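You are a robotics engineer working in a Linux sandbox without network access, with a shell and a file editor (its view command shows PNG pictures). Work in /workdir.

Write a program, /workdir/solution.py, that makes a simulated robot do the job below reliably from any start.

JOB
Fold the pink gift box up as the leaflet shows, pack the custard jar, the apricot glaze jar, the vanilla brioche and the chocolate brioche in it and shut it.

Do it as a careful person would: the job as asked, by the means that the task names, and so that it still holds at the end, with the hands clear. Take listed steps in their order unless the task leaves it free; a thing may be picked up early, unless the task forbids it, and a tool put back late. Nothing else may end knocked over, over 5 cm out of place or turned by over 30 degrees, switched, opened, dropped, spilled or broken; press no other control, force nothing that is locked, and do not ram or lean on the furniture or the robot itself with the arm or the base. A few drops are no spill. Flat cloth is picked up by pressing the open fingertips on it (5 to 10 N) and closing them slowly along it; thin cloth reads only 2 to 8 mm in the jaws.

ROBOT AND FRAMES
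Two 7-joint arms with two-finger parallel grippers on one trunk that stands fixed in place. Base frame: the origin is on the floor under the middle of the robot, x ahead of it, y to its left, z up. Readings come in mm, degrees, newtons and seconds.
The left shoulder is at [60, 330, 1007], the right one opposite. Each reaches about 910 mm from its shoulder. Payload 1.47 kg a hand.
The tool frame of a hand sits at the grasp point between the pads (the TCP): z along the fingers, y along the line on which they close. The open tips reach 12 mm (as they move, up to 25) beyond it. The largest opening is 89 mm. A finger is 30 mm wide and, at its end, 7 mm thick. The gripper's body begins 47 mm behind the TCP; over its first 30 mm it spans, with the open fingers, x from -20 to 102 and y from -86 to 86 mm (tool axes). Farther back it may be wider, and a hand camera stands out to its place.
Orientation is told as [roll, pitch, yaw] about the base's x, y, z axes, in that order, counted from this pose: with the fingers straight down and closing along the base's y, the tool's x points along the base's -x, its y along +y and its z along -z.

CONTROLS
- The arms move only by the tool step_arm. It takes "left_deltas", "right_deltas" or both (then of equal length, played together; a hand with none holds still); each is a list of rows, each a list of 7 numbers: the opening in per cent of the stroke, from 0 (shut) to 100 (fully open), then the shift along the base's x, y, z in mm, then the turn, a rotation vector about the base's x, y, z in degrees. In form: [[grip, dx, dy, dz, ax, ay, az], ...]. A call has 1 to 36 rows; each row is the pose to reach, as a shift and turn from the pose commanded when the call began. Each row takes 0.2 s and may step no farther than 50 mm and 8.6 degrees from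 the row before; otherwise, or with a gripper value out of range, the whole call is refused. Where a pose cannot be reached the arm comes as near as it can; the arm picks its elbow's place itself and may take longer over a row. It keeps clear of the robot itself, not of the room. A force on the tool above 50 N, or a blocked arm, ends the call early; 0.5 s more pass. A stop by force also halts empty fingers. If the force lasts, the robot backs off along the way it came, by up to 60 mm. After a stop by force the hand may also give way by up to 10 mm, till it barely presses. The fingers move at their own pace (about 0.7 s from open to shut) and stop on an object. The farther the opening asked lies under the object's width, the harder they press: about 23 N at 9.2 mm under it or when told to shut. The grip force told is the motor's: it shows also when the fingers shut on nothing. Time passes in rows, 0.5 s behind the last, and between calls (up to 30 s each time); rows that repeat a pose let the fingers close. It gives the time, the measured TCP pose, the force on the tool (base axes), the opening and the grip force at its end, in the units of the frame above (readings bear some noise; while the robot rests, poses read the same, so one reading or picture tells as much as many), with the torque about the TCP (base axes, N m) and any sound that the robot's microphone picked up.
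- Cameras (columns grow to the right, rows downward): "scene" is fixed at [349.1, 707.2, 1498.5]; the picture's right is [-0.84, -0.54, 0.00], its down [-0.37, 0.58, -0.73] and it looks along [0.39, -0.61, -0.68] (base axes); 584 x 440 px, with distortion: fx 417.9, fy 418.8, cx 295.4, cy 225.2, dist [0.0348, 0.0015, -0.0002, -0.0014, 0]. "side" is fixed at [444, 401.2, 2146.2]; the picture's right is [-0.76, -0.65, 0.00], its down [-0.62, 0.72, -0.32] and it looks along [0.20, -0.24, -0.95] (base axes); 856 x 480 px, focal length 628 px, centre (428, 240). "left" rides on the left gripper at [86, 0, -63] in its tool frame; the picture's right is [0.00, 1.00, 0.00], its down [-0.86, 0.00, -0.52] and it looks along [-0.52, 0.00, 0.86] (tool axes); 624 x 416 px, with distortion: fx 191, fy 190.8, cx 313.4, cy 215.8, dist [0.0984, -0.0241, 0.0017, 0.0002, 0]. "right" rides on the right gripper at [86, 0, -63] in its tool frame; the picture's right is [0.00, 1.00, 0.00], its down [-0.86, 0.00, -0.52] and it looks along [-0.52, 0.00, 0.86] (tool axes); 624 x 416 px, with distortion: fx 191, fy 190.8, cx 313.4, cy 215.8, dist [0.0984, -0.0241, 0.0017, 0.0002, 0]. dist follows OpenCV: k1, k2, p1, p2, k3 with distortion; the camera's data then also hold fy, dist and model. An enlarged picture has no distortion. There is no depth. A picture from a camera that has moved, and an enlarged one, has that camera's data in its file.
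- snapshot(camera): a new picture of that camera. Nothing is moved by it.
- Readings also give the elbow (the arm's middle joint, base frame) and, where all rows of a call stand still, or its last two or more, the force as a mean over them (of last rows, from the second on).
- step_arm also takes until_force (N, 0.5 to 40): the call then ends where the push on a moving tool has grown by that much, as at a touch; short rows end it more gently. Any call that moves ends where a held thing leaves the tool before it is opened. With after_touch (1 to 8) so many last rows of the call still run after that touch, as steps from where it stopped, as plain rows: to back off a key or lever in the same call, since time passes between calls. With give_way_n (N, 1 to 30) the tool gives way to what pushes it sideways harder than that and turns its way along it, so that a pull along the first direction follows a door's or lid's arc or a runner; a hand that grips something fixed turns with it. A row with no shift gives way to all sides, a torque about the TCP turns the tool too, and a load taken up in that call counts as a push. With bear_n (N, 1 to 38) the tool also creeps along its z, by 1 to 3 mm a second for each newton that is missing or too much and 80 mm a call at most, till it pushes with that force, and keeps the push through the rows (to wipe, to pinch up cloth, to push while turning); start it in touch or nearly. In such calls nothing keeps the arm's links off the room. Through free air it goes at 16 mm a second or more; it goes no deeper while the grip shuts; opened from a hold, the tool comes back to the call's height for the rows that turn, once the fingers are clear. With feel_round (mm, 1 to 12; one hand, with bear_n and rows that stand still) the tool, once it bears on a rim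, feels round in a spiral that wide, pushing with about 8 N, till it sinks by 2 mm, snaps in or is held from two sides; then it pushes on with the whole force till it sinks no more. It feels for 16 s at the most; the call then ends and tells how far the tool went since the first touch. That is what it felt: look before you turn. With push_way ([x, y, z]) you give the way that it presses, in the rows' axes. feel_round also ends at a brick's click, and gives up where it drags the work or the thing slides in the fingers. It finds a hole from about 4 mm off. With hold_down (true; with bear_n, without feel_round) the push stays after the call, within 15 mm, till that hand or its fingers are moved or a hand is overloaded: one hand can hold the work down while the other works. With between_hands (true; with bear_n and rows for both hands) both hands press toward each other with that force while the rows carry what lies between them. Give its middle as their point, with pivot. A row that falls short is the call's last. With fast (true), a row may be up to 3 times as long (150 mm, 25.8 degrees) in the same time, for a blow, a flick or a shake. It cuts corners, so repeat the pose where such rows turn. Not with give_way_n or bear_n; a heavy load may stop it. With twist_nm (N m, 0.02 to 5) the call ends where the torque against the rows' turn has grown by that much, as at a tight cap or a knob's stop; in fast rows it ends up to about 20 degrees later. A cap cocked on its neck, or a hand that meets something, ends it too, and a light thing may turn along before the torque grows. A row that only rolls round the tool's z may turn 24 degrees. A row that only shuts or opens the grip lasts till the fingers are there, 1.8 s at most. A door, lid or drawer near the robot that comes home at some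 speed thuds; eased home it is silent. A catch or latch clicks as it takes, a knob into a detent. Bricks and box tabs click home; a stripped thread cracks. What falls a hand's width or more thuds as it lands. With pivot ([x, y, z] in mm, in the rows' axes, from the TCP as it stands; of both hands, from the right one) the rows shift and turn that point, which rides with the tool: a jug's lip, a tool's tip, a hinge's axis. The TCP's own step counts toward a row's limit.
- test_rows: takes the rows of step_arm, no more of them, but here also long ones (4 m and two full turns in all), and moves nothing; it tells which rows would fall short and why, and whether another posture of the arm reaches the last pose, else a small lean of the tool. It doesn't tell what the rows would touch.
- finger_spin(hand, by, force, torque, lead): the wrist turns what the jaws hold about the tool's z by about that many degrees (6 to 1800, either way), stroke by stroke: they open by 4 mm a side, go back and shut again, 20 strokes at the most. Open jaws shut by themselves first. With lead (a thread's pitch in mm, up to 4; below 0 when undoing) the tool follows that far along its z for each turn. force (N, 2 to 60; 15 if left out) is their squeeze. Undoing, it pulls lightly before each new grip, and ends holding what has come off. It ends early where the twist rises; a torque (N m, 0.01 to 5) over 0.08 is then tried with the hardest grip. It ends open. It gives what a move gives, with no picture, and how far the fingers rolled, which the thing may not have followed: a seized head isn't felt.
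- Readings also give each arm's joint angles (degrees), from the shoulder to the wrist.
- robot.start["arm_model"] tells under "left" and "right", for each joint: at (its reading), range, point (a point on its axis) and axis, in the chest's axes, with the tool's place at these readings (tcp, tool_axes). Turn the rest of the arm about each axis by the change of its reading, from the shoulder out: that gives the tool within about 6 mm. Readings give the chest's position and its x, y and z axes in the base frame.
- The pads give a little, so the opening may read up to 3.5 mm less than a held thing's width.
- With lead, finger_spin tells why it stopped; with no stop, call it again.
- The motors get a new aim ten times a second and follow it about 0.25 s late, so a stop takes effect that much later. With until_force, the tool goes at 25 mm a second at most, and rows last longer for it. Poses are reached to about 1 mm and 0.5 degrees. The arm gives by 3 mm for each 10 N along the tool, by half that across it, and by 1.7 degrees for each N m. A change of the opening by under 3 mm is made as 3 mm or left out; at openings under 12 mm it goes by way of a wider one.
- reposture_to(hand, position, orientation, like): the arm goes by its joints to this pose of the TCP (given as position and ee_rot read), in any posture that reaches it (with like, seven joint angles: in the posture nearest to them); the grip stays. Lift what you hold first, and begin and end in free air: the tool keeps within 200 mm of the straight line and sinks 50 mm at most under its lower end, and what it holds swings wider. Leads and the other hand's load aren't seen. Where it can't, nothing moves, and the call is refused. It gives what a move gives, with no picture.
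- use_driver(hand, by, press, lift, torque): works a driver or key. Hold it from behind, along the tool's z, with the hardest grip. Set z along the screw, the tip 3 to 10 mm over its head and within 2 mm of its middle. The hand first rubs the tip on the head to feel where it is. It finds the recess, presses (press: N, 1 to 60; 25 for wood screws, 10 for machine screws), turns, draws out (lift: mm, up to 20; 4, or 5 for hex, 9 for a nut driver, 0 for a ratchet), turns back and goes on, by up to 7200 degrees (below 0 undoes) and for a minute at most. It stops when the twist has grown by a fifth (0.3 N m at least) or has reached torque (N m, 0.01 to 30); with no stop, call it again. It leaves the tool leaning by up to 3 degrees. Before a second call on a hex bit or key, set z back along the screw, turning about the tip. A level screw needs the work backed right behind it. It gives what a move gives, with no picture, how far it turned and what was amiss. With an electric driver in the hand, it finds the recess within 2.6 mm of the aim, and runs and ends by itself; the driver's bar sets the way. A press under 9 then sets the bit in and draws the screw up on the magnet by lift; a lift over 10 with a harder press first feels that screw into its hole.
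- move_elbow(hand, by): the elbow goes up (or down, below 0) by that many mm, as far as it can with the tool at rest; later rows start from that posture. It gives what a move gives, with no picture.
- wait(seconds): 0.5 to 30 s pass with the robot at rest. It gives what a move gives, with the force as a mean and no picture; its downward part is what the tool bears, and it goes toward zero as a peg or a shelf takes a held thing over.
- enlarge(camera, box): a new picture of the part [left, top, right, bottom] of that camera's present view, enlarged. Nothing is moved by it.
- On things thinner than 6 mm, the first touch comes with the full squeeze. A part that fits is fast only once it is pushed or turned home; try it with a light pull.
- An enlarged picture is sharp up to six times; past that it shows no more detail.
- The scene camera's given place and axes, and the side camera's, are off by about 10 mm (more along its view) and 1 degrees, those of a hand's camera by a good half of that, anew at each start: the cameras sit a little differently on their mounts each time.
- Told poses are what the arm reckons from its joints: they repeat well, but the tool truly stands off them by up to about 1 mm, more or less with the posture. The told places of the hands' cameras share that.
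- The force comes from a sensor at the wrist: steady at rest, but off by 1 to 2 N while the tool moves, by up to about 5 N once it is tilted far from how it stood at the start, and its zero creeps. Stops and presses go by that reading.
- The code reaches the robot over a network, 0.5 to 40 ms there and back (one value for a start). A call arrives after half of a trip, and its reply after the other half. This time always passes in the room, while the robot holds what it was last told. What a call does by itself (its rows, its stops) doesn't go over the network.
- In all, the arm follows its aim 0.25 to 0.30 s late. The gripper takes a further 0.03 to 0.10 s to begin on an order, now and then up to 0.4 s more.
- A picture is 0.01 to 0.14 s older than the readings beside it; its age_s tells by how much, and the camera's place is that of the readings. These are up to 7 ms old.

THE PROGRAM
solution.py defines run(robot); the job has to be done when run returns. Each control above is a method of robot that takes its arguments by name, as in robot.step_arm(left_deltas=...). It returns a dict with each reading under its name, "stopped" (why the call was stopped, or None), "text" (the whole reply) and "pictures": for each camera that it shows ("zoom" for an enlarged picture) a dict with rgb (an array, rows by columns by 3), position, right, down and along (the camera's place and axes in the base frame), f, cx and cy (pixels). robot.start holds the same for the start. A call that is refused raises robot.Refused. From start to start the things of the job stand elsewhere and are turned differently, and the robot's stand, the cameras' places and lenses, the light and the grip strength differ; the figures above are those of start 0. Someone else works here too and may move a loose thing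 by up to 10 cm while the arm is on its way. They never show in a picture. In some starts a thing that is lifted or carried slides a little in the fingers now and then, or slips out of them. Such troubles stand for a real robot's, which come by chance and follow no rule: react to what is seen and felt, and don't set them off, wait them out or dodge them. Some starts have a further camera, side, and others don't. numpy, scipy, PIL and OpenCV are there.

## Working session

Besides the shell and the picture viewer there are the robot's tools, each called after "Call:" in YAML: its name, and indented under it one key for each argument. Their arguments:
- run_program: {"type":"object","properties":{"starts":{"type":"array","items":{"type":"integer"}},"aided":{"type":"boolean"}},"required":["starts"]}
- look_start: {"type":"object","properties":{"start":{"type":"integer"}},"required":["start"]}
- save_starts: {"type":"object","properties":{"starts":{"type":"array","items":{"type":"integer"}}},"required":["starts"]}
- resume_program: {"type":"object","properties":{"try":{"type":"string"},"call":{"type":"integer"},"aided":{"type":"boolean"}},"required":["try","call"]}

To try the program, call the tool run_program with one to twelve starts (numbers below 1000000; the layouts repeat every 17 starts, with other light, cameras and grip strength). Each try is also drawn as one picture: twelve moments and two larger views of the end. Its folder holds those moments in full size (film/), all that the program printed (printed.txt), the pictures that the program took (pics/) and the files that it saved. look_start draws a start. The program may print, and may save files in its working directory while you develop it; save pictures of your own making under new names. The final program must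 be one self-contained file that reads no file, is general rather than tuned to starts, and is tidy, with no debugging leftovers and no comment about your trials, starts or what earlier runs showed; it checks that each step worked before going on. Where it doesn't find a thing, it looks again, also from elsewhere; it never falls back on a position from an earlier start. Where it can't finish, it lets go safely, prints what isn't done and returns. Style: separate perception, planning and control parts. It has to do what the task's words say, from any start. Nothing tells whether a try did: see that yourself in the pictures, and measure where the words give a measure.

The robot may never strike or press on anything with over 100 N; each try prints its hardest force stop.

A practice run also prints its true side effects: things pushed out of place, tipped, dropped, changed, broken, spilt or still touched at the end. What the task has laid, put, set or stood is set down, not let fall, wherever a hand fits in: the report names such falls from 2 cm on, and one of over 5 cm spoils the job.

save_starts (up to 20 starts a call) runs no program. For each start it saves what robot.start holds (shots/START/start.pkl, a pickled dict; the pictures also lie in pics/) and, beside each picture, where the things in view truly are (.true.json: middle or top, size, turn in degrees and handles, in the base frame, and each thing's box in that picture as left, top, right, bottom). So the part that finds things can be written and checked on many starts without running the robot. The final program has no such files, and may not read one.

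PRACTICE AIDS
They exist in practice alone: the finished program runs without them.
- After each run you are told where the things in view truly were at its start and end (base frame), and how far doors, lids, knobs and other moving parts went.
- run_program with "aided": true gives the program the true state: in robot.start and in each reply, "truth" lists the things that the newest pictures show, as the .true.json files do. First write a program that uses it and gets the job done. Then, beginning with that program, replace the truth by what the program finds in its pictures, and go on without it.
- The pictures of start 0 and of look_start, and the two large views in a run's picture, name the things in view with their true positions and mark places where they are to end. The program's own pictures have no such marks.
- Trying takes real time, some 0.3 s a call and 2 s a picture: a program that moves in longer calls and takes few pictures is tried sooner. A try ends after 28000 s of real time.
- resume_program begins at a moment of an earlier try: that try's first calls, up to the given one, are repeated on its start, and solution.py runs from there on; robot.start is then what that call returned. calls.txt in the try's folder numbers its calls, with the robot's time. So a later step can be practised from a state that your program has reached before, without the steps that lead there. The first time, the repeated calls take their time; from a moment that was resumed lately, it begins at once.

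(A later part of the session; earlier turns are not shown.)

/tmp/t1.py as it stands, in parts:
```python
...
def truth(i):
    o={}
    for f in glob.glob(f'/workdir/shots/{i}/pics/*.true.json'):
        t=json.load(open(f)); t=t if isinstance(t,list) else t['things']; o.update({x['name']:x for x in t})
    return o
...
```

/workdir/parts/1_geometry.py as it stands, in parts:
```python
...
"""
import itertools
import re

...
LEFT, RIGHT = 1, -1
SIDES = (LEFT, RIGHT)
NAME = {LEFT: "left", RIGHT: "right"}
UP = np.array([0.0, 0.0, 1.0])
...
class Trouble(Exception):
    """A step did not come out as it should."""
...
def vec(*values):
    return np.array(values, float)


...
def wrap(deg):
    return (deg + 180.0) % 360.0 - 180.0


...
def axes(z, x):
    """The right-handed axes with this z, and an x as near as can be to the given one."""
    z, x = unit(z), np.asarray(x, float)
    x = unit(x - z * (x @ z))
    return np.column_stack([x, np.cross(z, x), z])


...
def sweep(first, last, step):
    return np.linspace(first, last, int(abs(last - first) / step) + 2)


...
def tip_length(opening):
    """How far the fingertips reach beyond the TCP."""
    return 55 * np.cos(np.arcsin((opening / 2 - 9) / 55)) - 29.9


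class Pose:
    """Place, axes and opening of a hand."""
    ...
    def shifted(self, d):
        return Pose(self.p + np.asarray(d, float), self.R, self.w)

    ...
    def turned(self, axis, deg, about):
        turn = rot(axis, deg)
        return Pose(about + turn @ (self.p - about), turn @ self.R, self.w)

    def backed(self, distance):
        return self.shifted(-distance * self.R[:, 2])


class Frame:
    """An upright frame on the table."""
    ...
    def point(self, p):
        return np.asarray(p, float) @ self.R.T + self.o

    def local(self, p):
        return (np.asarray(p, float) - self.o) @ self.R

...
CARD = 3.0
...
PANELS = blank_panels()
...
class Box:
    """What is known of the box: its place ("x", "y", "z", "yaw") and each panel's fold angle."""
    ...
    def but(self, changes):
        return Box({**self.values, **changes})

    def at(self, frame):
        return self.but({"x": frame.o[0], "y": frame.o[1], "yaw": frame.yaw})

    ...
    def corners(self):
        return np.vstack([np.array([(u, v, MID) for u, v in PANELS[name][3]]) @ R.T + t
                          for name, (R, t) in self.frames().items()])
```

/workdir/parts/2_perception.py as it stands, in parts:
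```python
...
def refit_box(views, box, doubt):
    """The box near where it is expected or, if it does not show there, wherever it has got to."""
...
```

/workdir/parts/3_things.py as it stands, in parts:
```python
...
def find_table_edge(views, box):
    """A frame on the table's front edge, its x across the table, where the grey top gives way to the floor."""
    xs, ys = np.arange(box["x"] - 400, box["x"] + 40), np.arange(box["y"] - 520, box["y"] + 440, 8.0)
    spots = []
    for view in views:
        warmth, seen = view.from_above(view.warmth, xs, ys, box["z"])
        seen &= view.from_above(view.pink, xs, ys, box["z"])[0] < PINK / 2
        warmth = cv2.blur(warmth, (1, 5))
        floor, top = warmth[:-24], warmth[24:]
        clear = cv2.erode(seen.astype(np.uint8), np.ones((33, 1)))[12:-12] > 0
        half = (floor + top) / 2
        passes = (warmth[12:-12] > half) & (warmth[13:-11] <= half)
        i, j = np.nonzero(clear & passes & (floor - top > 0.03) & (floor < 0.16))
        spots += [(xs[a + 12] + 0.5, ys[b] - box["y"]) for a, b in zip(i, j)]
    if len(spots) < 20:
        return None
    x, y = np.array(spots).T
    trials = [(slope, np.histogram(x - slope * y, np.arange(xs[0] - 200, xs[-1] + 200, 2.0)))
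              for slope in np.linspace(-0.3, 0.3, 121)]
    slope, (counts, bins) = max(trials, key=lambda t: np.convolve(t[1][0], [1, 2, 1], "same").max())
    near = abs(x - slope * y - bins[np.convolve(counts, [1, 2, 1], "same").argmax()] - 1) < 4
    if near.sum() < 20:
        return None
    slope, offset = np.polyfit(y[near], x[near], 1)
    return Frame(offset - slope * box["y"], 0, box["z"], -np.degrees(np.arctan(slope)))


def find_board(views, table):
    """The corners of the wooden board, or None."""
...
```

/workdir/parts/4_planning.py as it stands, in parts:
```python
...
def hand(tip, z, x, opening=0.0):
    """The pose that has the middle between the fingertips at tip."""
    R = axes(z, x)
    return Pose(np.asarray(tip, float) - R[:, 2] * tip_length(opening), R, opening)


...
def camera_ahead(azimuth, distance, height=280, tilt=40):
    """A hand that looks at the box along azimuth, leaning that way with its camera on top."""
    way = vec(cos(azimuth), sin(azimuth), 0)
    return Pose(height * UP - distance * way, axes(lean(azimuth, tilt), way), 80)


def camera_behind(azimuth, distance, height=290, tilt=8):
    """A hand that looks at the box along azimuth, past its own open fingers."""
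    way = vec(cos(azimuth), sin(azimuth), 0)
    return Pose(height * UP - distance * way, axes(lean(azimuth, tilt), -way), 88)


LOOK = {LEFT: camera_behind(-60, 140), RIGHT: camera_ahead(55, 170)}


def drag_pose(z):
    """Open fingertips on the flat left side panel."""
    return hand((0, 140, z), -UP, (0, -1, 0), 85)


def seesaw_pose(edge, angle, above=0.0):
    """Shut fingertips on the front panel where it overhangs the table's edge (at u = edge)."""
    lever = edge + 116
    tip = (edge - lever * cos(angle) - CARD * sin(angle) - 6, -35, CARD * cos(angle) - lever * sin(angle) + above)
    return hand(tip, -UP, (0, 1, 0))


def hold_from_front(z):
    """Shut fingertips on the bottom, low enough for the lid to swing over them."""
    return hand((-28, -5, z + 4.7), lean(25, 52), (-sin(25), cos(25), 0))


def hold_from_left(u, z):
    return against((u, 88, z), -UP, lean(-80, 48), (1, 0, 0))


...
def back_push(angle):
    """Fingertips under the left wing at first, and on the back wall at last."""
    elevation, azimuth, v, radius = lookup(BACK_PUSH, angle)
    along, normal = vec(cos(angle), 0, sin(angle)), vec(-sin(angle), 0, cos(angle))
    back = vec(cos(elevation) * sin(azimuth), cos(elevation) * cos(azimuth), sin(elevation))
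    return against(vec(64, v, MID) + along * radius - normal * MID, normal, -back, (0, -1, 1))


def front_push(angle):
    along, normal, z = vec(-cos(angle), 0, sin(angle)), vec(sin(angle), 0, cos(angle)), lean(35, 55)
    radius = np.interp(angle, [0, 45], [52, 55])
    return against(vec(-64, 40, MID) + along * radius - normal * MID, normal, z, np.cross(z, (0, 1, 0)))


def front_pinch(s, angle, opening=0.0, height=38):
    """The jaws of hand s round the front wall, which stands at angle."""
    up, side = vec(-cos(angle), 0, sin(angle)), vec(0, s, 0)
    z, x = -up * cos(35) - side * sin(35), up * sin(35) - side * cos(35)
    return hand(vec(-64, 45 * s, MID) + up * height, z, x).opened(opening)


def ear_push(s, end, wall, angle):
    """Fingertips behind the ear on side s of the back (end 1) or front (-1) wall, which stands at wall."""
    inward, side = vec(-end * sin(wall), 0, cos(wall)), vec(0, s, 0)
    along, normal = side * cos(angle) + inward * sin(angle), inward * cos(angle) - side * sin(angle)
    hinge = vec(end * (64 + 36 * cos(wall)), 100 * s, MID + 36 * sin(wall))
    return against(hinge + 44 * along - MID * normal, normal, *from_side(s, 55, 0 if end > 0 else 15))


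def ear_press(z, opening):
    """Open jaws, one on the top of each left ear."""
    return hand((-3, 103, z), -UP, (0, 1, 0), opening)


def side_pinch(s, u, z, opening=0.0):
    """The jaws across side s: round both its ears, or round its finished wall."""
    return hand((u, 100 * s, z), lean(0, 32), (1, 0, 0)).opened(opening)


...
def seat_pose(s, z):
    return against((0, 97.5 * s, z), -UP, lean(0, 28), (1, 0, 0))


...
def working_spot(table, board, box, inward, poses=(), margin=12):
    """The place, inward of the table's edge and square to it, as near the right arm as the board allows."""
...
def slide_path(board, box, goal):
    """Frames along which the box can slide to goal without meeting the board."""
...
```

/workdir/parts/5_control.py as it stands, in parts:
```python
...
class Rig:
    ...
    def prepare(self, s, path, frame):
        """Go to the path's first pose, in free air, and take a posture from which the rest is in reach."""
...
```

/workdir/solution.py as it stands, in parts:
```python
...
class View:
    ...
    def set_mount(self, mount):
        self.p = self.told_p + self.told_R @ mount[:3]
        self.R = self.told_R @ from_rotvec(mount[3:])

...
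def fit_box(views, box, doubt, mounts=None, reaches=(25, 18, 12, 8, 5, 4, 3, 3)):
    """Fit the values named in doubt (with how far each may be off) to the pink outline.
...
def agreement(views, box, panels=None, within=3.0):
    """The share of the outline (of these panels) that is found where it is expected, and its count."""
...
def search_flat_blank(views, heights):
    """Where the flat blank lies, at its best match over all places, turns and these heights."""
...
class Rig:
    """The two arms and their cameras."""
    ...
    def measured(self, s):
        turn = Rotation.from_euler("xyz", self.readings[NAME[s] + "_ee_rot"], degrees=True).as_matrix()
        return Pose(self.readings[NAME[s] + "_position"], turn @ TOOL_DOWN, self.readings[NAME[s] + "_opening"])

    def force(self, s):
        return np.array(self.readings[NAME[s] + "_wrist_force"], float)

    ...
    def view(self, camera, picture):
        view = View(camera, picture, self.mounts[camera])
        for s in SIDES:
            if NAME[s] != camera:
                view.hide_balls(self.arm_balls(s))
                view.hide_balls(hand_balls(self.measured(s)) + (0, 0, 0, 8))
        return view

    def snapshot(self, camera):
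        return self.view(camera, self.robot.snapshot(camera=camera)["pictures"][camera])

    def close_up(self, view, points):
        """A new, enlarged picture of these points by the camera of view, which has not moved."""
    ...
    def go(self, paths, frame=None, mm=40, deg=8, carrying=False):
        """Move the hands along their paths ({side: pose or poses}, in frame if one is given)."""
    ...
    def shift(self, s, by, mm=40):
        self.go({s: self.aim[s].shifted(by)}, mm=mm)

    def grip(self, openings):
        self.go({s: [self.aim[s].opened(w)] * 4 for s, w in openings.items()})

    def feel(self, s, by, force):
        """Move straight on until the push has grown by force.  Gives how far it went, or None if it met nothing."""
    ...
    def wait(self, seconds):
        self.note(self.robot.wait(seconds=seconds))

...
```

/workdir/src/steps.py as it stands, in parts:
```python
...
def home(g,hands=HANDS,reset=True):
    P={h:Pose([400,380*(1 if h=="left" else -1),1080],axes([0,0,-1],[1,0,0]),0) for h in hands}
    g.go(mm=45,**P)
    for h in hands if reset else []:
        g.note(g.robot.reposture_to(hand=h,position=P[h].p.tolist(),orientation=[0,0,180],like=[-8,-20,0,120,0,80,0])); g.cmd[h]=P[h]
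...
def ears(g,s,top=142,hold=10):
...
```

```bash
cd /workdir; python3 - <<'E'
p='/workdir/parts/3_things.py'; s=open(p).read()
s=s.replace("        i, j = np.nonzero(clear & passes & (floor - top > 0.03) & (floor < 0.16))","        overlooked = (xs[12:-12] < view.p[0] - 5)[:, None]\n        i, j = np.nonzero(clear & passes & overlooked & (floor - top > 0.03) & (floor < 0.16))")
open(p,'w').write(s)
E
cat > parts/6_job.py <<'E'


# ======================================================================================
# The steps of the job
# ======================================================================================

PLACE = {"x": 5, "y": 5, "yaw": 2}
PARK = {s: Pose((390, 500 * s, 1080), axes(-UP, (1, 0, 0)), 0) for s in SIDES}


def require(condition, complaint):
    if not condition:
        raise Trouble(complaint)


def arc(pose_at, first, last, step=5):
    return [pose_at(angle) for angle in sweep(first, last, step)]


class Job:
    def __init__(self, robot):
        self.rig = Rig(robot)
        self.box = self.table = self.board = self.scene = None
        self.views = []

    # ---- looking

    def pictures(self, box):
        """What both hands' cameras and the scene camera show of the box."""
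        self.views = [self.rig.snapshot(NAME[s]) for s in SIDES] + [self.rig.close_up(self.scene, box.corners())]
        return self.views

    def glance(self, folds=None):
        """Measure the box's place and these folds ({panel: how far it may be off}) from where the hands are."""
        box = refit_box(self.pictures(self.box), self.box, {**PLACE, **(folds or {})})
        share, count = agreement(self.views, box)
        require(share > 0.6 and count > 30, "the box does not show as it should")
        self.box = box

    def look(self, folds=None, sides=SIDES):
        """The same from above the box and, failing that, from other places."""
        for turn, higher in ((0, 0), (25, 50), (-20, 50)):
            above = Frame(self.box["x"], self.box["y"], self.box["z"] + higher, turn)
            self.rig.fly({s: LOOK[s] for s in sides}, above)
            try:
                return self.glance(folds)
            except Trouble:
                pass
        raise Trouble("the box does not show as it should")

    def survey(self):
        """Find the blank, the table's edge and the board, and learn how the cameras sit on their mounts."""
        rig, unknown = self.rig, {"x": 50, "y": 50, "z": 50, "yaw": 10}
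        views = [rig.snapshot(camera) for camera in ("scene", "left", "right")]
        self.scene = views[0]
        box = search_flat_blank(views, np.arange(620, 861, 30))
        box = fit_box(views, box, unknown, rig.mounts, (40, 30, 25, 18, 12, 8, 5, 4))
        middle = Frame(*box.frame.point((55, 0, 0)), 0)
        views = views[1:]
        for poses in SURVEY:
            rig.fly(poses, middle)
            views += [rig.snapshot(NAME[s]) for s in SIDES]
        views.append(rig.close_up(self.scene, box.corners()))
        self.box, self.views = fit_box(views, box, unknown, rig.mounts), views
        self.scene.set_mount(rig.mounts["scene"])
        shares = [agreement([view], self.box) for view in views]
        require(sum(count for _, count in shares) > 500 and all(share > 0.7 or count < 60 for share, count in shares),
                "the flat blank is not found")
        self.table = find_table_edge(views, self.box)
        require(self.table is not None, "the table's edge is not found")
        self.board = find_board(views + [self.scene], self.table)
        require(self.board is not None, "the board is not found")

    # ---- the front and back walls

    def bring_to_edge(self):
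        """Slide the blank square to the table's edge, so that its front panel overhangs."""
        rig = self.rig
        for _ in range(5):
            spot = working_spot(self.table, self.board, self.box, 80, margin=18)
            off = spot.local(self.box.frame.o)
            if abs(off[0]) < 4 and -8 < off[1] < 25 and abs(wrap(self.box["yaw"] - spot.yaw)) < 2.5:
                return
            frame = self.box.frame
            rig.go({LEFT: [frame.pose(drag_pose(z)) for z in (200, 50)], RIGHT: PARK[RIGHT]}, mm=45)
            self.glance()
            if np.linalg.norm(self.box.frame.o - frame.o) < 10:
                rig.go({LEFT: drag_pose(12)}, frame)
                rig.go({LEFT: drag_pose(-3)}, frame, mm=4)
                rig.go({LEFT: [f.pose(drag_pose(-3)) for f in slide_path(self.board, self.box, spot)]}, mm=12, deg=3)
                rig.go({LEFT: [drag_pose(-3)] * 2 + [drag_pose(z) for z in (4, 15, 200)]}, spot)
                self.box = self.box.at(spot)
            self.look()
        raise Trouble("the blank will not slide to the table's edge")

    def fold_back_wall(self):
        """Tip the blank over the table's edge to get a finger under it, hold it down and swing the wall over."""
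        rig, flat = self.rig, self.box["back"] < 30
        if flat:
            self.bring_to_edge()
        frame, first = self.box.frame, 20 if flat else self.box["back"] - 12
        beside = back_push(first).shifted((0, 65, 0))
        rig.prepare(LEFT, [beside.shifted((0, 0, 130)), beside] + arc(back_push, first, 142, 12), frame)
        rig.go({LEFT: beside}, frame)
        if flat:
            edge = -self.table.local(frame.point((0, -35, 0)))[0]
            rig.prepare(RIGHT, [seesaw_pose(edge, 0, 130), seesaw_pose(edge, 26), hold_from_front(60)], frame)
            rig.go({RIGHT: seesaw_pose(edge, 0, 12)}, frame)
            rig.go({RIGHT: [seesaw_pose(edge, a, -a / 17) for a in (0, 13, 26)]}, frame, mm=3)
        rig.go({LEFT: back_push(first)}, frame, mm=15)
        if flat:
            rig.go({RIGHT: [seesaw_pose(edge, 13), seesaw_pose(edge, 0, 10)]}, frame, mm=4)
            rig.go({RIGHT: seesaw_pose(edge, 0, 90)}, frame)
        rig.prepare(RIGHT, [hold_from_front(110), hold_from_front(-8)], frame)
        rig.go({RIGHT: hold_from_front(30)}, frame)
        rig.go({RIGHT: hold_from_front(-8)}, frame, mm=5)
        rig.go({LEFT: arc(back_push, first, 142, 4)}, frame, mm=15)
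        rig.wait(30)
        rig.go({LEFT: arc(back_push, 142, 68, 4)}, frame, mm=15)
        rig.go({LEFT: [back_push(68).shifted(d) for d in ((0, 80, 20), (-40, 140, 150))],
                RIGHT: [hold_from_front(15), hold_from_front(140).shifted((-20, -50, 0))]}, frame)
        self.box = self.box.but({"back": 78, "lid": -6})
        self.look({"back": 20, "lid": 8, ("back ear", LEFT): 10, ("back ear", RIGHT): 10, ("wing", LEFT): 8})
        require(self.box["back"] > 62, "the back wall does not stand")

    def fold_front_wall(self):
        """Lift the overhanging front panel, then crease it far past upright with the bottom held down."""
        rig, flat = self.rig, self.box["front"] < 30
        if flat:
            self.bring_to_edge()
        frame, first = self.box.frame, -14 if flat else self.box["front"] - 18
        before = front_push(first).shifted((-45, 0, 0))
        rig.prepare(LEFT, [hold_from_left(0, 150).shifted((-30, 60, 0)), hold_from_left(0, -5)], frame)
        rig.go({LEFT: hold_from_left(0, 15)}, frame)
        rig.prepare(RIGHT, [before.shifted((30, -60, 150)), before] + arc(front_push, first, 142, 15), frame)
        rig.go({RIGHT: [before.shifted((0, 0, 70)), before]}, frame)
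        rig.go({LEFT: hold_from_left(0, -5), RIGHT: front_push(first)}, frame, mm=8)
        rig.go({RIGHT: arc(front_push, first, 110, 4) + arc(front_push, 110, 50, 4)}, frame, mm=15)
        rig.go({LEFT: [hold_from_left(0, 12), hold_from_left(35, 12)]}, frame)
        rig.go({LEFT: hold_from_left(35, -5)}, frame, mm=5)
        rig.go({RIGHT: arc(front_push, 50, 142, 4)}, frame, mm=15)
        rig.wait(30)
        rig.go({RIGHT: arc(front_push, 142, 62, 4)}, frame, mm=15)
        rig.go({LEFT: [hold_from_left(35, 15), hold_from_left(10, 150).shifted((0, 70, 0))],
                RIGHT: [front_push(62).shifted(d) for d in ((-30, -30, 40), (-20, -70, 150))]}, frame)
        self.box = self.box.but({"front": 79})
        self.look({"front": 20, "back": 4, "lid": 4})
        require(self.box["front"] > 62, "the front wall does not stand")

    # ---- the ears

    def hold_front_wall(self, s):
        """Take the front wall in hand s and stand it upright."""
        rig, frame, angle = self.rig, self.box.frame, self.box["front"]
        rig.go({-s: PARK[-s]}, mm=45)
        rig.prepare(s, [front_pinch(s, angle, 45, 190), front_pinch(s, angle, 45)], frame)
        rig.go({s: front_pinch(s, angle, 45)}, frame)
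        rig.grip({s: 0})
        require(1 < rig.measured(s).w < 6, "the front wall is not in the hand")
        rig.go({s: [front_pinch(s, 90.5), front_pinch(s, 90.5).shifted((0, 0, -3))]}, frame, mm=8)
        self.box = self.box.but({"front": 90.5})

    def carry(self, s, spot):
        """Slide the box to spot by the front wall that hand s holds."""
        held = front_pinch(s, 90.5)
        path = [self.box.frame] + slide_path(self.board, self.box, spot)
        self.rig.go({s: [f.pose(held.shifted(UP)) for f in path] + [spot.pose(held.shifted(-3 * UP))]}, mm=15, deg=3)
        self.box = self.box.at(spot)

    def free_front_wall(self, s):
        self.rig.grip({s: 40})
        self.rig.go({s: front_pinch(s, 88, 40, 170)}, self.box.frame)

    def side_spot(self):
        """A place for folding the sides, with room for the right hand beside the board."""
        room = [ear_push(RIGHT, end, 85, angle).shifted((0, -out, 0))
                for end in (1, -1) for angle, out in ((-30, 40), (30, 0), (140, 0))]
        return working_spot(self.table, self.board, self.box, max(84, 470 - self.table.o[0]), room, 15)

    def fold_ears(self, s):
        """Crease both ears of side s inward while the other hand holds the front wall."""
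        rig = self.rig
        self.hold_front_wall(-s)
        self.carry(-s, self.side_spot())
        self.look({"back": 4, "lid": 4, ("back ear", s): 10, ("front ear", s): 5}, [s])
        frame, out = self.box.frame, vec(0, 45 * s, 0)
        for end, wall in ((1, "back"), (-1, "front")):
            push = functools.partial(ear_push, s, end, self.box[wall])
            first = min(self.box[wall + " ear", s], 50) - 25
            rig.prepare(s, [push(first).shifted(out + 110 * UP), push(first), push(70), push(142)], frame)
            rig.go({s: [push(first).shifted(out), push(first)]}, frame)
            rig.go({s: arc(push, first, 142, 8)}, frame, mm=12)
            rig.wait(10)
            rig.go({s: arc(push, 142, 60, 8) + [push(60).shifted(out + 40 * UP)]}, frame, mm=12)
            self.box = self.box.but({(wall + " ear", s): 82})
        rig.shift(s, 100 * UP)
        self.free_front_wall(-s)
        self.box = self.box.but({"front": 80})
        self.look({"front": 5, "back": 5, "lid": 4, ("back ear", s): 15, ("front ear", s): 15})
        require(min(self.box["back ear", s], self.box["front ear", s]) > 62, f"a {NAME[s]} ear does not stay in")

    # ---- the side walls

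    def square_walls(self):
        """Stand both walls upright by pressing on the left ears, then keep them so by the right ears."""
        rig, frame = self.rig, self.box.frame
        rig.prepare(LEFT, [ear_press(200, 88), ear_press(60, 60)], frame)
        rig.prepare(RIGHT, [side_pinch(RIGHT, -50, 170, 45), side_pinch(RIGHT, 7, 28, 45)], frame)
        rig.go({LEFT: ear_press(88, 88)}, frame)
        rig.go({LEFT: ear_press(68, 88)}, frame, mm=3)
        steps = ((67, 76), (66, 64), (63, 56), (61, 56), (61, 62))
        rig.go({LEFT: [ear_press(z, w) for z, w in steps for _ in range(3)]}, frame)
        rig.shift(LEFT, UP * (rig.measured(LEFT).p[2] + 2 - rig.aim[LEFT].p[2]), mm=1)
        rig.go({RIGHT: [side_pinch(RIGHT, -40, 130, 45), side_pinch(RIGHT, 7, 28, 45)]}, frame)
        rig.grip({RIGHT: 0})
        require(1 < rig.measured(RIGHT).w < 7, "the right ears are not in the hand")
        rig.go({LEFT: [ear_press(90, 62), ear_press(170, 66)]}, frame)
        rig.shift(RIGHT, -3 * UP)
        self.box = self.box.but({"front": 89.5, "back": 89.5, ("back ear", RIGHT): 90, ("front ear", RIGHT): 90})

    def roll_side(self, s):
        """Raise side flap s, roll it over the ears and press its tabs home.  The other hand holds the box."""
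        rig, frame = self.rig, self.box.frame
        lift, roll = functools.partial(flap_lift, s), functools.partial(flap_roll, s)
        first, held = 22, rig.aim[-s]
        rig.prepare(s, [lift(first).backed(60).shifted(110 * UP)] + arc(lift, first, 90, 35) + arc(roll, 0, 180, 15), frame)
        tilted = held.turned(frame.R[:, 0], 15 * s, frame.point((0, -103 * s, 0))).shifted(3 * UP)
        rig.go({s: frame.pose(lift(first).backed(60)), -s: tilted}, deg=3)
        rig.go({s: lift(first)}, frame, mm=15)
        rig.go({-s: held}, deg=3)
        rig.go({s: arc(lift, first, 90)}, frame, mm=15)
        rig.go({s: arc(roll, 0, 180)}, frame, mm=8)
        rig.grip({s: 4})
        rig.shift(s, -7 * UP, mm=2)
        rig.grip({s: 40})
        rig.shift(s, frame.R @ (-40, 0, 90))
        rig.go({s: [seat_pose(s, 115), seat_pose(s, 82)]}, frame)
        rig.feel(s, -30 * UP, 25)
        rig.go({s: [seat_pose(s, 110), seat_pose(s, 170).shifted((-30, 30 * s, 0))]}, frame)
        self.box = self.box.but({("outer", s): 90, ("top", s): 90, ("inner", s): 90, "front": 89.5, "back": 89.5,
                                 ("back ear", s): 90, ("front ear", s): 90})

    def check_side(self, s, clicks):
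        self.look({"lid": 4, ("outer", s): 15, ("top", s): 15})
        require(self.rig.clicks > clicks and self.box["outer", s] > 80, f"the {NAME[s]} wall is not locked")
        self.box = self.box.but({("outer", s): 90, ("top", s): 90})

    def fold_left_wall(self):
        clicks = self.rig.clicks
        self.square_walls()
        self.roll_side(LEFT)
        self.rig.grip({RIGHT: 30})
        self.rig.go({RIGHT: side_pinch(RIGHT, -50, 170, 30)}, self.box.frame)
        self.check_side(LEFT, clicks)

    def fold_right_wall(self):
        clicks = self.rig.clicks
        self.hold_front_wall(LEFT)
        self.roll_side(RIGHT)
        self.carry(LEFT, working_spot(self.table, self.board, self.box, max(118, 490 - self.table.o[0]), margin=65))
        self.free_front_wall(LEFT)
        self.check_side(RIGHT, clicks)

    def steps(self):
        return [("finding the blank and the board", self.survey),
                ("folding the back wall", self.fold_back_wall),
                ("folding the front wall", self.fold_front_wall),
                ("folding the left ears", functools.partial(self.fold_ears, LEFT)),
                ("folding the right ears", functools.partial(self.fold_ears, RIGHT)),
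                ("folding the left wall", self.fold_left_wall),
                ("folding the right wall", self.fold_right_wall)]
E
python3 - <<'E'
p='/workdir/parts/1_geometry.py'; s=open(p).read().replace("import itertools\n","import functools\nimport itertools\n"); open(p,'w').write(s)
p='/workdir/parts/4_planning.py'; s=open(p).read()
s=s.replace('''LOOK = {LEFT: camera_behind(-60, 140), RIGHT: camera_ahead(55, 170)}
''','''def camera_beside(azimuth, distance, spin):
    """A hand that has the box to one side in its picture."""
    pose = camera_ahead(azimuth, distance, 270, 28)
    return pose.turned(pose.R[:, 2], spin, pose.p)


LOOK = {LEFT: camera_behind(-60, 140), RIGHT: camera_ahead(55, 170)}
SURVEY = [{LEFT: camera_ahead(-60, 180), RIGHT: camera_beside(55, 150, 85)},
          {LEFT: camera_beside(-70, 150, -85), RIGHT: camera_beside(55, 190, -85)},
          {LEFT: camera_behind(-60, 160), RIGHT: camera_ahead(55, 190)}]
''')
open(p,'w').write(s)
E
cat > parts/dev.py <<'E'


# ---------------------------------------------------------------- development wrapper
import pickle, traceback, sys, os
TN={"front wall":"front","back wall":"back","lid":"lid","tuck flap":"tuck"}
for _s in SIDES:
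    for a,b in (("front ear","front ear"),("back ear","back ear"),("lid wing","wing"),("outer wall","outer"),("wall top","top"),("inner wall","inner")): TN[f"{NAME[_s]} {a}"]=(b,_s)
def short(k): return k if isinstance(k,str) else NAME[k[1]][0].upper()+"".join(w[0] for w in k[0].split())
class Spy:
    def __init__(s,robot): s.r=robot; s.start=robot.start; s.Refused=robot.Refused; s.truth={}; s.when={}; s.n=0; s.moved=0; s.see(robot.start)
    def see(s,r):
        for t in r.get("truth") or []:
            n=t["name"].replace("pink gift box","").strip() or "box"; n=TN.get(n,n); s.truth[n]=t; s.when[n]=s.n
    def __getattr__(s,name):
        def call(**k):
            try: r=getattr(s.r,name)(**k)
            except s.Refused as e: print("   refused",name,str(e)[:90]); s.n+=1; raise
            s.n+=1
            if name in("step_arm","reposture_to","wait"): s.moved=s.n
            s.see(r)
            ex=[l for l in r["text"].split("\n") if ("heard" in l or "stopped in" in l or "out of reach" in l or "fall short" in l) and "as much as was" not in l]
            if ex: print(f"   #{s.r._n} {name[:4]}",re.sub(r"the commanded pose.*|\(1 is at the shoulder\)|row \d+, ","", " | ".join(ex))[:170])
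            return r
        return call
    def fresh(s): return [k for k in s.truth if s.when[k]>=s.moved]
def tell(job,tag,folds=()):
    sp=job.rig.robot; b=job.box; o=f"{tag} #{sp.r._n} box {b['x']:.1f},{b['y']:.1f},{b['yaw']:.1f} ag%.2f/%d"%agreement(job.views,b)
    if "box" in sp.fresh():
        t=sp.truth["box"]; o+=f" err({b['x']-t['centre'][0]:.1f},{b['y']-t['centre'][1]:.1f},{wrap(b['yaw']-90-t['yaw']):.1f})"+(f" TILT{t['tilt']}" if t.get('tilt',0)>1 else "")
    for k in PANELS:
        t=sp.truth[k]["now"] if k in sp.fresh() and "now" in sp.truth[k] else None
        if k in folds: o+=f" {short(k)}={b[k]:.0f}"+(f"/{t:.0f}" if t is not None else "")
        elif t is not None and abs(t-b[k])>2.5: o+=f" ({short(k)}={b[k]:.0f}/{t:.0f})"
    print(o)
def spy_on(job):
    g=job.glance
    def glance(folds=None):
        try: g(folds)
        finally: tell(job,"  see",folds or ())
    job.glance=glance
def peek(job,tag,*names):
    sp=job.rig.robot
    for cam in ("side","left","right","scene"):
        if all(n in sp.fresh() for n in names): break
        try: sp.snapshot(camera=cam)
        except Exception: pass
    print(f"  peek {tag} #{sp.r._n}"," ".join(f"{short(n)}={sp.truth[n]['now']:.1f}" for n in names if n in sp.fresh()),*[np.round(job.rig.force(s),1) for s in SIDES],[round(job.rig.measured(s).w,1) for s in SIDES])
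def run(robot):
    job=Job(Spy(robot)); spy_on(job); steps=job.steps(); first=0
    if RESUME:
        d=pickle.loads(RESUME); first=d.pop("i"); job.rig.mounts=d.pop("mounts")
        job.box=Box(d.pop("box")); job.table=Frame(*d.pop("table")); job.__dict__.update(d); job.scene=job.rig.snapshot("scene")
    for i,(name,step) in list(enumerate(steps))[first:LAST]:
        try: step()
        except Trouble as e:
            print("TROUBLE",name,e,"line",[f.lineno for f in traceback.extract_tb(sys.exc_info()[2])][1:3]); return
        if i==0: tell(job,"survey"); print("   z %.1f edge %.1f yaw %.1f"%(job.box["z"],job.table.o[0],job.table.yaw),np.round(job.board.mean(0)),[(c[0],np.round(m,1).tolist()) for c,m in job.rig.mounts.items()])
        pickle.dump(dict(i=i+1,mounts=job.rig.mounts,box=job.box.values,table=(*job.table.o,job.table.yaw),board=job.board),open(f"state{i+1}.pkl","wb"))
        print(f"== {i+1} done: {name} #{robot._n} t={job.rig.readings['time']:.0f}")
E
cat > build.sh <<'E'
#!/bin/bash
# build.sh LAST [state.pkl]  -> development build ; build.sh final
cd /workdir
if [ "$1" = final ]; then cat parts/[1-7]_*.py > solution.py; else
cat parts/[1-6]_*.py parts/dev.py > solution.py
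python3 -c "import sys; print('LAST=$1'); print('RESUME=',repr(open('$2','rb').read()) if '$2' else None)" >> solution.py
[ -f /tmp/patch.py ] && cat /tmp/patch.py >> solution.py
fi
python3 -m py_compile solution.py && wc -l solution.py
E
chmod +x build.sh; ./build.sh 3
```

```text
1435 solution.py
```

Call:
run_program:
  starts: [0,3]
  aided: true

```text
start 0: the program ran to its end; ended at 134 s after 90 calls; force stops 0; side effects: none; picture: runs/047_start0/film.png
truly, at the start (base frame, mm): pink gift box middle [562.0, 131.0, 741.0], turned -84.0 degrees; custard jar middle [673.0, -223.0, 774.0], turned -175.0 degrees; pink gift box inside top [566.0, 132.0, 743.0], turned -84.0 degrees; apricot glaze jar middle [771.0, -304.0, 774.0], turned -175.0 degrees; vanilla brioche middle [762.0, -215.0, 774.0], turned 5.0 degrees; chocolate brioche middle [681.0, -313.0, 774.0], turned 5.0 degrees; pink gift box front wall middle [463.0, 121.0, 741.0], turned to 0.0 degrees (shut 90.0, open 0.0); pink gift box right front ear middle [477.0, -7.0, 741.0], turned to 0.0 degrees (shut 90.0, open 0.0); pink gift box left front ear middle [451.0, 249.0, 741.0], turned to -0.0 degrees (shut 90.0, open 0.0); pink gift box right outer wall middle [576.0, -7.0, 741.0], turned to 0.0 degrees (shut 90.0, open 0.0); pink gift box left outer wall middle [548.0, 270.0, 741.0], turned to 0.0 degrees (shut 90.0, open 0.0); pink gift box right wall top middle [580.0, -46.0, 741.0], turned to 0.0 degrees (shut 90.0, open 0.0); pink gift box back wall middle [661.0, 141.0, 741.0], turned to -0.0 degrees (shut 90.0, open 0.0); pink gift box left wall top middle [544.0, 308.0, 741.0], turned to 0.0 degrees (shut 90.0, open 0.0); pink gift box right inner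 wall middle [584.0, -84.0, 741.0], turned to 0.0 degrees (shut 90.0, open 0.0); pink gift box right back ear middle [673.0, 13.0, 741.0], turned to 0.0 degrees (shut 90.0, open 0.0)
truly, at the end (base frame, mm): pink gift box middle [552.0, 123.0, 741.0], turned -86.0 degrees; custard jar middle [673.0, -223.0, 774.0], turned -175.0 degrees; pink gift box inside top [556.0, 123.0, 743.0], turned -86.0 degrees; apricot glaze jar middle [771.0, -304.0, 774.0], turned -175.0 degrees; vanilla brioche middle [762.0, -215.0, 774.0], turned 5.0 degrees; chocolate brioche middle [681.0, -313.0, 774.0], turned 5.0 degrees; pink gift box right front ear middle [463.0, -12.0, 742.0], turned to 0.0 degrees (shut 90.0, open 0.0); pink gift box left front ear middle [446.0, 245.0, 742.0], turned to 0.0 degrees (shut 90.0, open 0.0); pink gift box left outer wall middle [543.0, 262.0, 742.0], turned to 0.0 degrees (shut 90.0, open 0.0); pink gift box right outer wall middle [562.0, -16.0, 742.0], turned to 0.0 degrees (shut 90.0, open 0.0); pink gift box left wall top middle [540.0, 300.0, 742.0], turned to 0.0 degrees (shut 90.0, open 0.0); pink gift box right wall top middle [564.0, -55.0, 742.0], turned to -0.0 degrees (shut 90.0, open 0.0); pink gift box front wall middle [453.0, 116.0, 742.0], turned to 0.0 degrees (shut 90.0, open 0.0); pink gift box left inner wall middle [538.0, 338.0, 742.0], turned to -0.0 degrees (shut 90.0, open 0.0); pink gift box right inner wall middle [567.0, -93.0, 742.0], turned to -0.0 degrees (shut 90.0, open 0.0); pink gift box left back ear middle [642.0, 258.0, 742.0], turned to 0.0 degrees (shut 90.0, open 0.0)
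truly, parts that move: pink gift box front wall turns from 90 (shut) to 0 (open) degrees: 0 at the start, 0 to 0 on the way, 0 at the end; pink gift box right front ear turns from 90 (shut) to 0 (open) degrees: 0 at the start, 0 to 0 on the way, 0 at the end; pink gift box left front ear turns from 90 (shut) to 0 (open) degrees: -0 at the start, -0 to -0 on the way, 0 at the end; pink gift box right outer wall turns from 90 (shut) to 0 (open) degrees: 0 at the start, 0 to 0 on the way, 0 at the end; pink gift box left outer wall turns from 90 (shut) to 0 (open) degrees: 0 at the start, 0 to 0 on the way, 0 at the end; pink gift box right wall top turns from 90 (shut) to 0 (open) degrees: 0 at the start, 0 to 0 on the way, -0 at the end; pink gift box back wall turns from 90 (shut) to 0 (open) degrees: -0 at the start, -0 to -0 on the way, -0 at the end; pink gift box left wall top turns from 90 (shut) to 0 (open) degrees: 0 at the start, 0 to 0 on the way, 0 at the end
survey #16 box 562.7,131.0,5.7 ag0.98/2130 err(0.7,-0.0,-0.3)
   z 741.0 edge 462.6 yaw -0.0 [ 725. -274.] [('l', [-4.5, 1.3, 2.7, -0.4, -0.2, 0.8]), ('r', [0.7, -0.6, 0.7, 0.5, 0.5, 0.2]), ('s', [-5.8, 16.0, 6.9, -0.1, 0.1, 0.5])]
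== 1 done: finding the blank and the board #16 t=18
  see #21 box 562.8,130.9,5.7 ag0.86/320 err(0.8,-0.1,-0.3)
   #25 step stopped in row 5 (left hand): the held thing left the tool; 
  see #31 box 555.2,123.4,3.7 ag0.98/720 err(0.2,-0.6,-0.3)
  see #36 box 555.3,123.6,3.8 ag0.86/323 err(0.3,-0.4,-0.2)
   #40 step stopped in row 5 (left hand): the held thing left the tool; 
  see #46 box 554.3,123.0,3.8 ag0.98/720 err(0.3,-0.0,-0.2)
  see #51 box 554.4,122.9,3.8 ag0.85/322 err(0.4,-0.1,-0.2)
   #55 step stopped in row 5 (left hand): the held thing left the tool; 
  see #61 box 553.9,122.9,3.8 ag0.98/722 err(0.9,-0.1,-0.2)
  see #66 box 553.9,122.8,3.8 ag0.83/327 err(0.9,-0.2,-0.2)
   #70 step stopped in row 5 (left hand): the held thing left the tool; 
  see #76 box 553.3,122.6,3.6 ag0.98/719 err(0.3,-0.4,-0.4)
  see #81 box 553.4,122.6,3.6 ag0.85/326 err(0.4,-0.4,-0.4)
   #85 step stopped in row 5 (left hand): the held thing left the tool; 
  see #91 box 552.8,122.6,3.7 ag0.98/721 err(0.8,-0.4,-0.3)
TROUBLE folding the back wall the blank will not slide to the table's edge line [1203, 1197]

start 3: the program ran to its end; ended at 144 s after 93 calls; force stops 0; side effects: none; picture: runs/047_start3/film.png
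truly, at the start (base frame, mm): pink gift box middle [534.0, 247.0, 741.0], turned -75.0 degrees; custard jar middle [516.0, -78.0, 774.0], turned -164.0 degrees; pink gift box inside top [537.0, 248.0, 743.0], turned -75.0 degrees; apricot glaze jar middle [627.0, -139.0, 774.0], turned -164.0 degrees; vanilla brioche middle [602.0, -52.0, 774.0], turned 16.0 degrees; chocolate brioche middle [541.0, -164.0, 774.0], turned 16.0 degrees; pink gift box front wall middle [438.0, 222.0, 741.0], turned to 0.0 degrees (shut 90.0, open 0.0); pink gift box right front ear middle [471.0, 98.0, 741.0], turned to -0.0 degrees (shut 90.0, open 0.0); small serving board middle [571.0, -108.0, 746.0], turned -164.0 degrees; pink gift box right outer wall middle [569.0, 113.0, 741.0], turned to 0.0 degrees (shut 90.0, open 0.0); pink gift box left front ear middle [406.0, 347.0, 741.0], turned to -0.0 degrees (shut 90.0, open 0.0); pink gift box right wall top middle [579.0, 75.0, 741.0], turned to 0.0 degrees (shut 90.0, open 0.0); pink gift box right inner wall middle [588.0, 38.0, 741.0], turned to 0.0 degrees (shut 90.0, open 0.0); pink gift box left outer wall middle [498.0, 382.0, 741.0], turned to 0.0 degrees (shut 90.0, open 0.0); pink gift box back wall middle [630.0, 272.0, 741.0], turned to -0.0 degrees (shut 90.0, open 0.0); pink gift box right back ear middle [661.0, 147.0, 741.0], turned to 0.0 degrees (shut 90.0, open 0.0)
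truly, at the end (base frame, mm): pink gift box middle [498.0, 256.0, 742.0], turned -89.0 degrees; custard jar middle [516.0, -78.0, 774.0], turned -164.0 degrees; pink gift box inside top [502.0, 256.0, 743.0], turned -89.0 degrees; apricot glaze jar middle [627.0, -139.0, 774.0], turned -164.0 degrees; vanilla brioche middle [602.0, -52.0, 774.0], turned 16.0 degrees; chocolate brioche middle [541.0, -164.0, 774.0], turned 16.0 degrees; pink gift box right front ear middle [402.0, 125.0, 742.0], turned to 0.0 degrees (shut 90.0, open 0.0); pink gift box left front ear middle [397.0, 382.0, 742.0], turned to 0.0 degrees (shut 90.0, open 0.0); pink gift box right outer wall middle [501.0, 117.0, 742.0], turned to 0.0 degrees (shut 90.0, open 0.0); pink gift box left outer wall middle [495.0, 395.0, 741.0], turned to -0.0 degrees (shut 90.0, open 0.0); pink gift box right wall top middle [502.0, 78.0, 742.0], turned to 0.0 degrees (shut 90.0, open 0.0); pink gift box left wall top middle [494.0, 433.0, 742.0], turned to 0.1 degrees (shut 90.0, open 0.0); pink gift box right inner wall middle [503.0, 40.0, 742.0], turned to -0.0 degrees (shut 90.0, open 0.0); pink gift box front wall middle [399.0, 254.0, 742.0], turned to 0.0 degrees (shut 90.0, open 0.0); pink gift box left inner wall middle [493.0, 472.0, 742.0], turned to 0.0 degrees (shut 90.0, open 0.0); pink gift box left back ear middle [593.0, 387.0, 742.0], turned to 0.0 degrees (shut 90.0, open 0.0)
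truly, parts that move: pink gift box front wall turns from 90 (shut) to 0 (open) degrees: 0 at the start, 0 to 0 on the way, 0 at the end; pink gift box right front ear turns from 90 (shut) to 0 (open) degrees: -0 at the start, -0 to -0 on the way, 0 at the end; pink gift box right outer wall turns from 90 (shut) to 0 (open) degrees: 0 at the start, 0 to 0 on the way, 0 at the end; pink gift box left front ear turns from 90 (shut) to 0 (open) degrees: -0 at the start, -0 to -0 on the way, 0 at the end; pink gift box right wall top turns from 90 (shut) to 0 (open) degrees: 0 at the start, 0 to 0 on the way, 0 at the end; pink gift box right inner wall turns from 90 (shut) to 0 (open) degrees: 0 at the start, 0 to 0 on the way, -0 at the end; pink gift box left outer wall turns from 90 (shut) to 0 (open) degrees: 0 at the start, 0 to 0 on the way, -0 at the end; pink gift box back wall turns from 90 (shut) to 0 (open) degrees: -0 at the start, -0 to -0 on the way, -0 at the end
survey #17 box 533.7,246.9,14.5 ag0.97/2118 err(-0.3,-0.1,-0.5)
   z 737.8 edge 411.3 yaw -0.2 [ 574. -118.] [('l', [-1.6, -2.0, 1.6, 0.2, 0.0, 0.7]), ('r', [0.9, -2.1, -3.0, -0.1, -0.1, 0.5]), ('s', [-12.2, 6.3, -7.0, 0.2, 0.4, -0.3])]
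== 1 done: finding the blank and the board #17 t=21
  see #22 box 533.6,246.8,14.6 ag0.91/325 err(-0.4,-0.2,-0.4)
   #26 step stopped in row 5 (left hand): the held thing left the tool; 
  see #34 box 507.8,254.6,5.0 ag0.98/767 err(-0.2,0.6,0.0)
  see #39 box 508.0,254.2,5.1 ag0.88/328 err(-0.0,0.2,0.1)
   #43 step stopped in row 5 (left hand): the held thing left the tool; 
  see #49 box 503.6,255.2,3.2 ag0.99/763 err(0.6,0.2,0.2)
  see #54 box 503.7,254.9,3.2 ag0.89/326 err(0.7,-0.1,0.2)
   #58 step stopped in row 5 (left hand): the held thing left the tool; 
  see #64 box 501.9,255.3,2.8 ag0.98/760 err(-0.1,0.3,-0.2)
  see #69 box 502.1,255.0,2.8 ag0.88/330 err(0.1,0.0,-0.2)
   #73 step stopped in row 5 (left hand): the held thing left the tool; 
  see #79 box 499.5,255.6,1.7 ag0.98/764 err(0.5,0.6,-0.3)
  see #84 box 499.6,255.3,1.7 ag0.88/332 err(0.6,0.3,-0.3)
   #88 step stopped in row 5 (left hand): the held thing left the tool; 
  see #94 box 498.1,255.8,1.1 ag0.98/767 err(0.1,-0.2,0.1)
TROUBLE folding the back wall the blank will not slide to the table's edge line [1203, 1197]
```

```bash
cd /workdir; wc -l parts/*.py; ls runs/047_start3/pics | grep png | head -14 | tr '\n' ' '; python3 - <<'E'
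import cv2,numpy as np,glob
f=sorted(glob.glob('runs/047_start3/pics/*.png'))[:10]
f=[x for x in f if 'scene' not in x][2:8]
im=[cv2.resize(cv2.imread(x),(468,312)) for x in f]
cv2.imwrite('view/s.png',np.vstack([np.hstack(im[:3]),np.hstack(im[3:6])]))
E
```

```text
  215 parts/1_geometry.py
  289 parts/2_perception.py
   55 parts/3_things.py
  310 parts/4_planning.py
  234 parts/5_control.py
  271 parts/6_job.py
   59 parts/dev.py
 1433 total
000_left.png 000_right.png 000_scene.png 000_side.png 001_scene.png 002_left.png 003_right.png 008_left.png 009_right.png 013_left.png 014_right.png 016_left.png 017_right.png 018_zoom.png 
```

View /workdir/view/s.png

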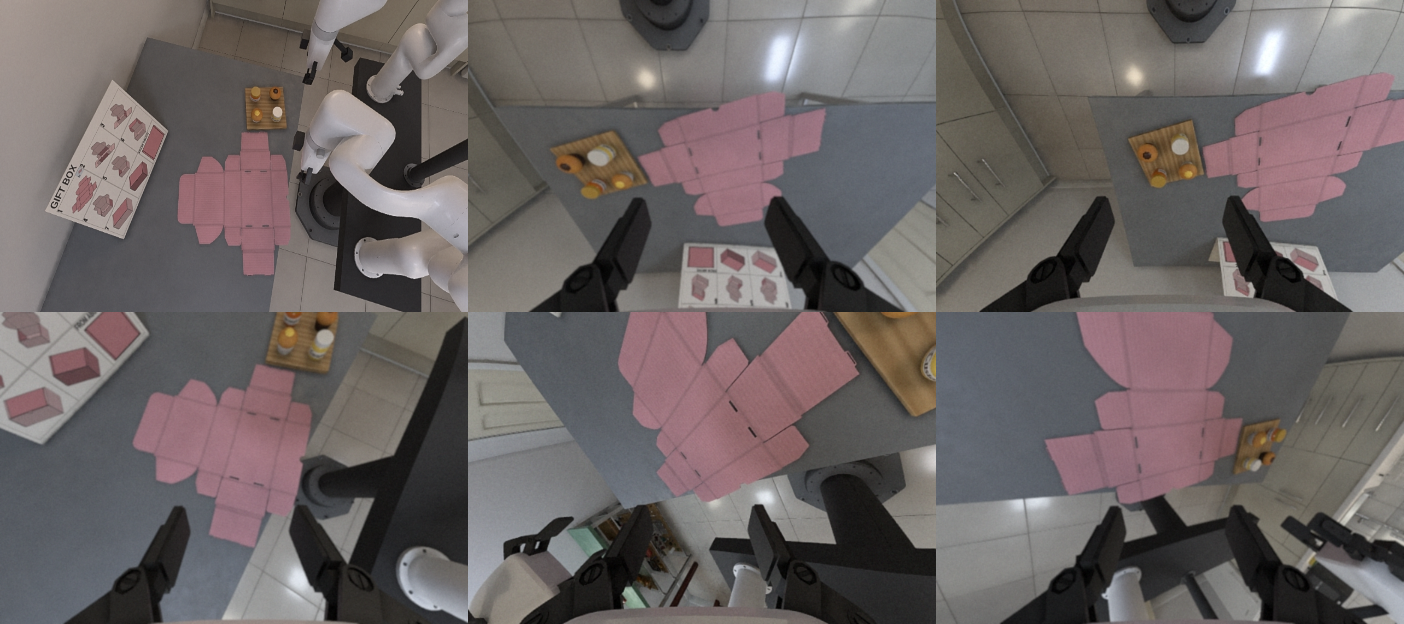

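```bash
cd /workdir; python3 - <<'E'
p='/workdir/parts/4_planning.py'; s=open(p).read()
s=s.replace('''    return hand((0, 140, z), -UP, (0, -1, 0), 85)
''','''    return hand((10, 140, z), -UP, (1, 0, 0), 85)


def probe_pose(z):
    return hand((0, 40, z), -UP, (1, 0, 0))
''')
open(p,'w').write(s)
p='/workdir/parts/6_job.py'; s=open(p).read()
s=s.replace('''        self.box, self.views = fit_box(views, box, unknown, rig.mounts), views
        self.scene''','''        box = fit_box(views, box, unknown, rig.mounts)
        self.box, self.views = fit_box(views, box.but({"z": self.feel_height(box)}), PLACE, rig.mounts), views
        self.scene''')
s=s.replace('''    def survey(self):''','''    def feel_height(self, box):
        """The table's height, by a touch on the blank."""
        rig = self.rig
        rig.go({LEFT: box.frame.pose(probe_pose(200)), RIGHT: PARK[RIGHT]}, mm=45)
        rig.go({LEFT: probe_pose(18)}, box.frame)
        require(rig.feel(LEFT, -30 * UP, 2) is not None, "the table is not where it seems to be")
        height = rig.measured(LEFT).backed(-tip_length(0)).p[2] - CARD
        rig.go({LEFT: probe_pose(200)}, box.frame)
        return height

    def survey(self):''')
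s=s.replace('''        require(self.board is not None, "the board is not found")
''','''        require(self.board is not None, "the board is not found")
        self.look()
''')
open(p,'w').write(s)
E
./build.sh 3
```

```text
1451 solution.py
```

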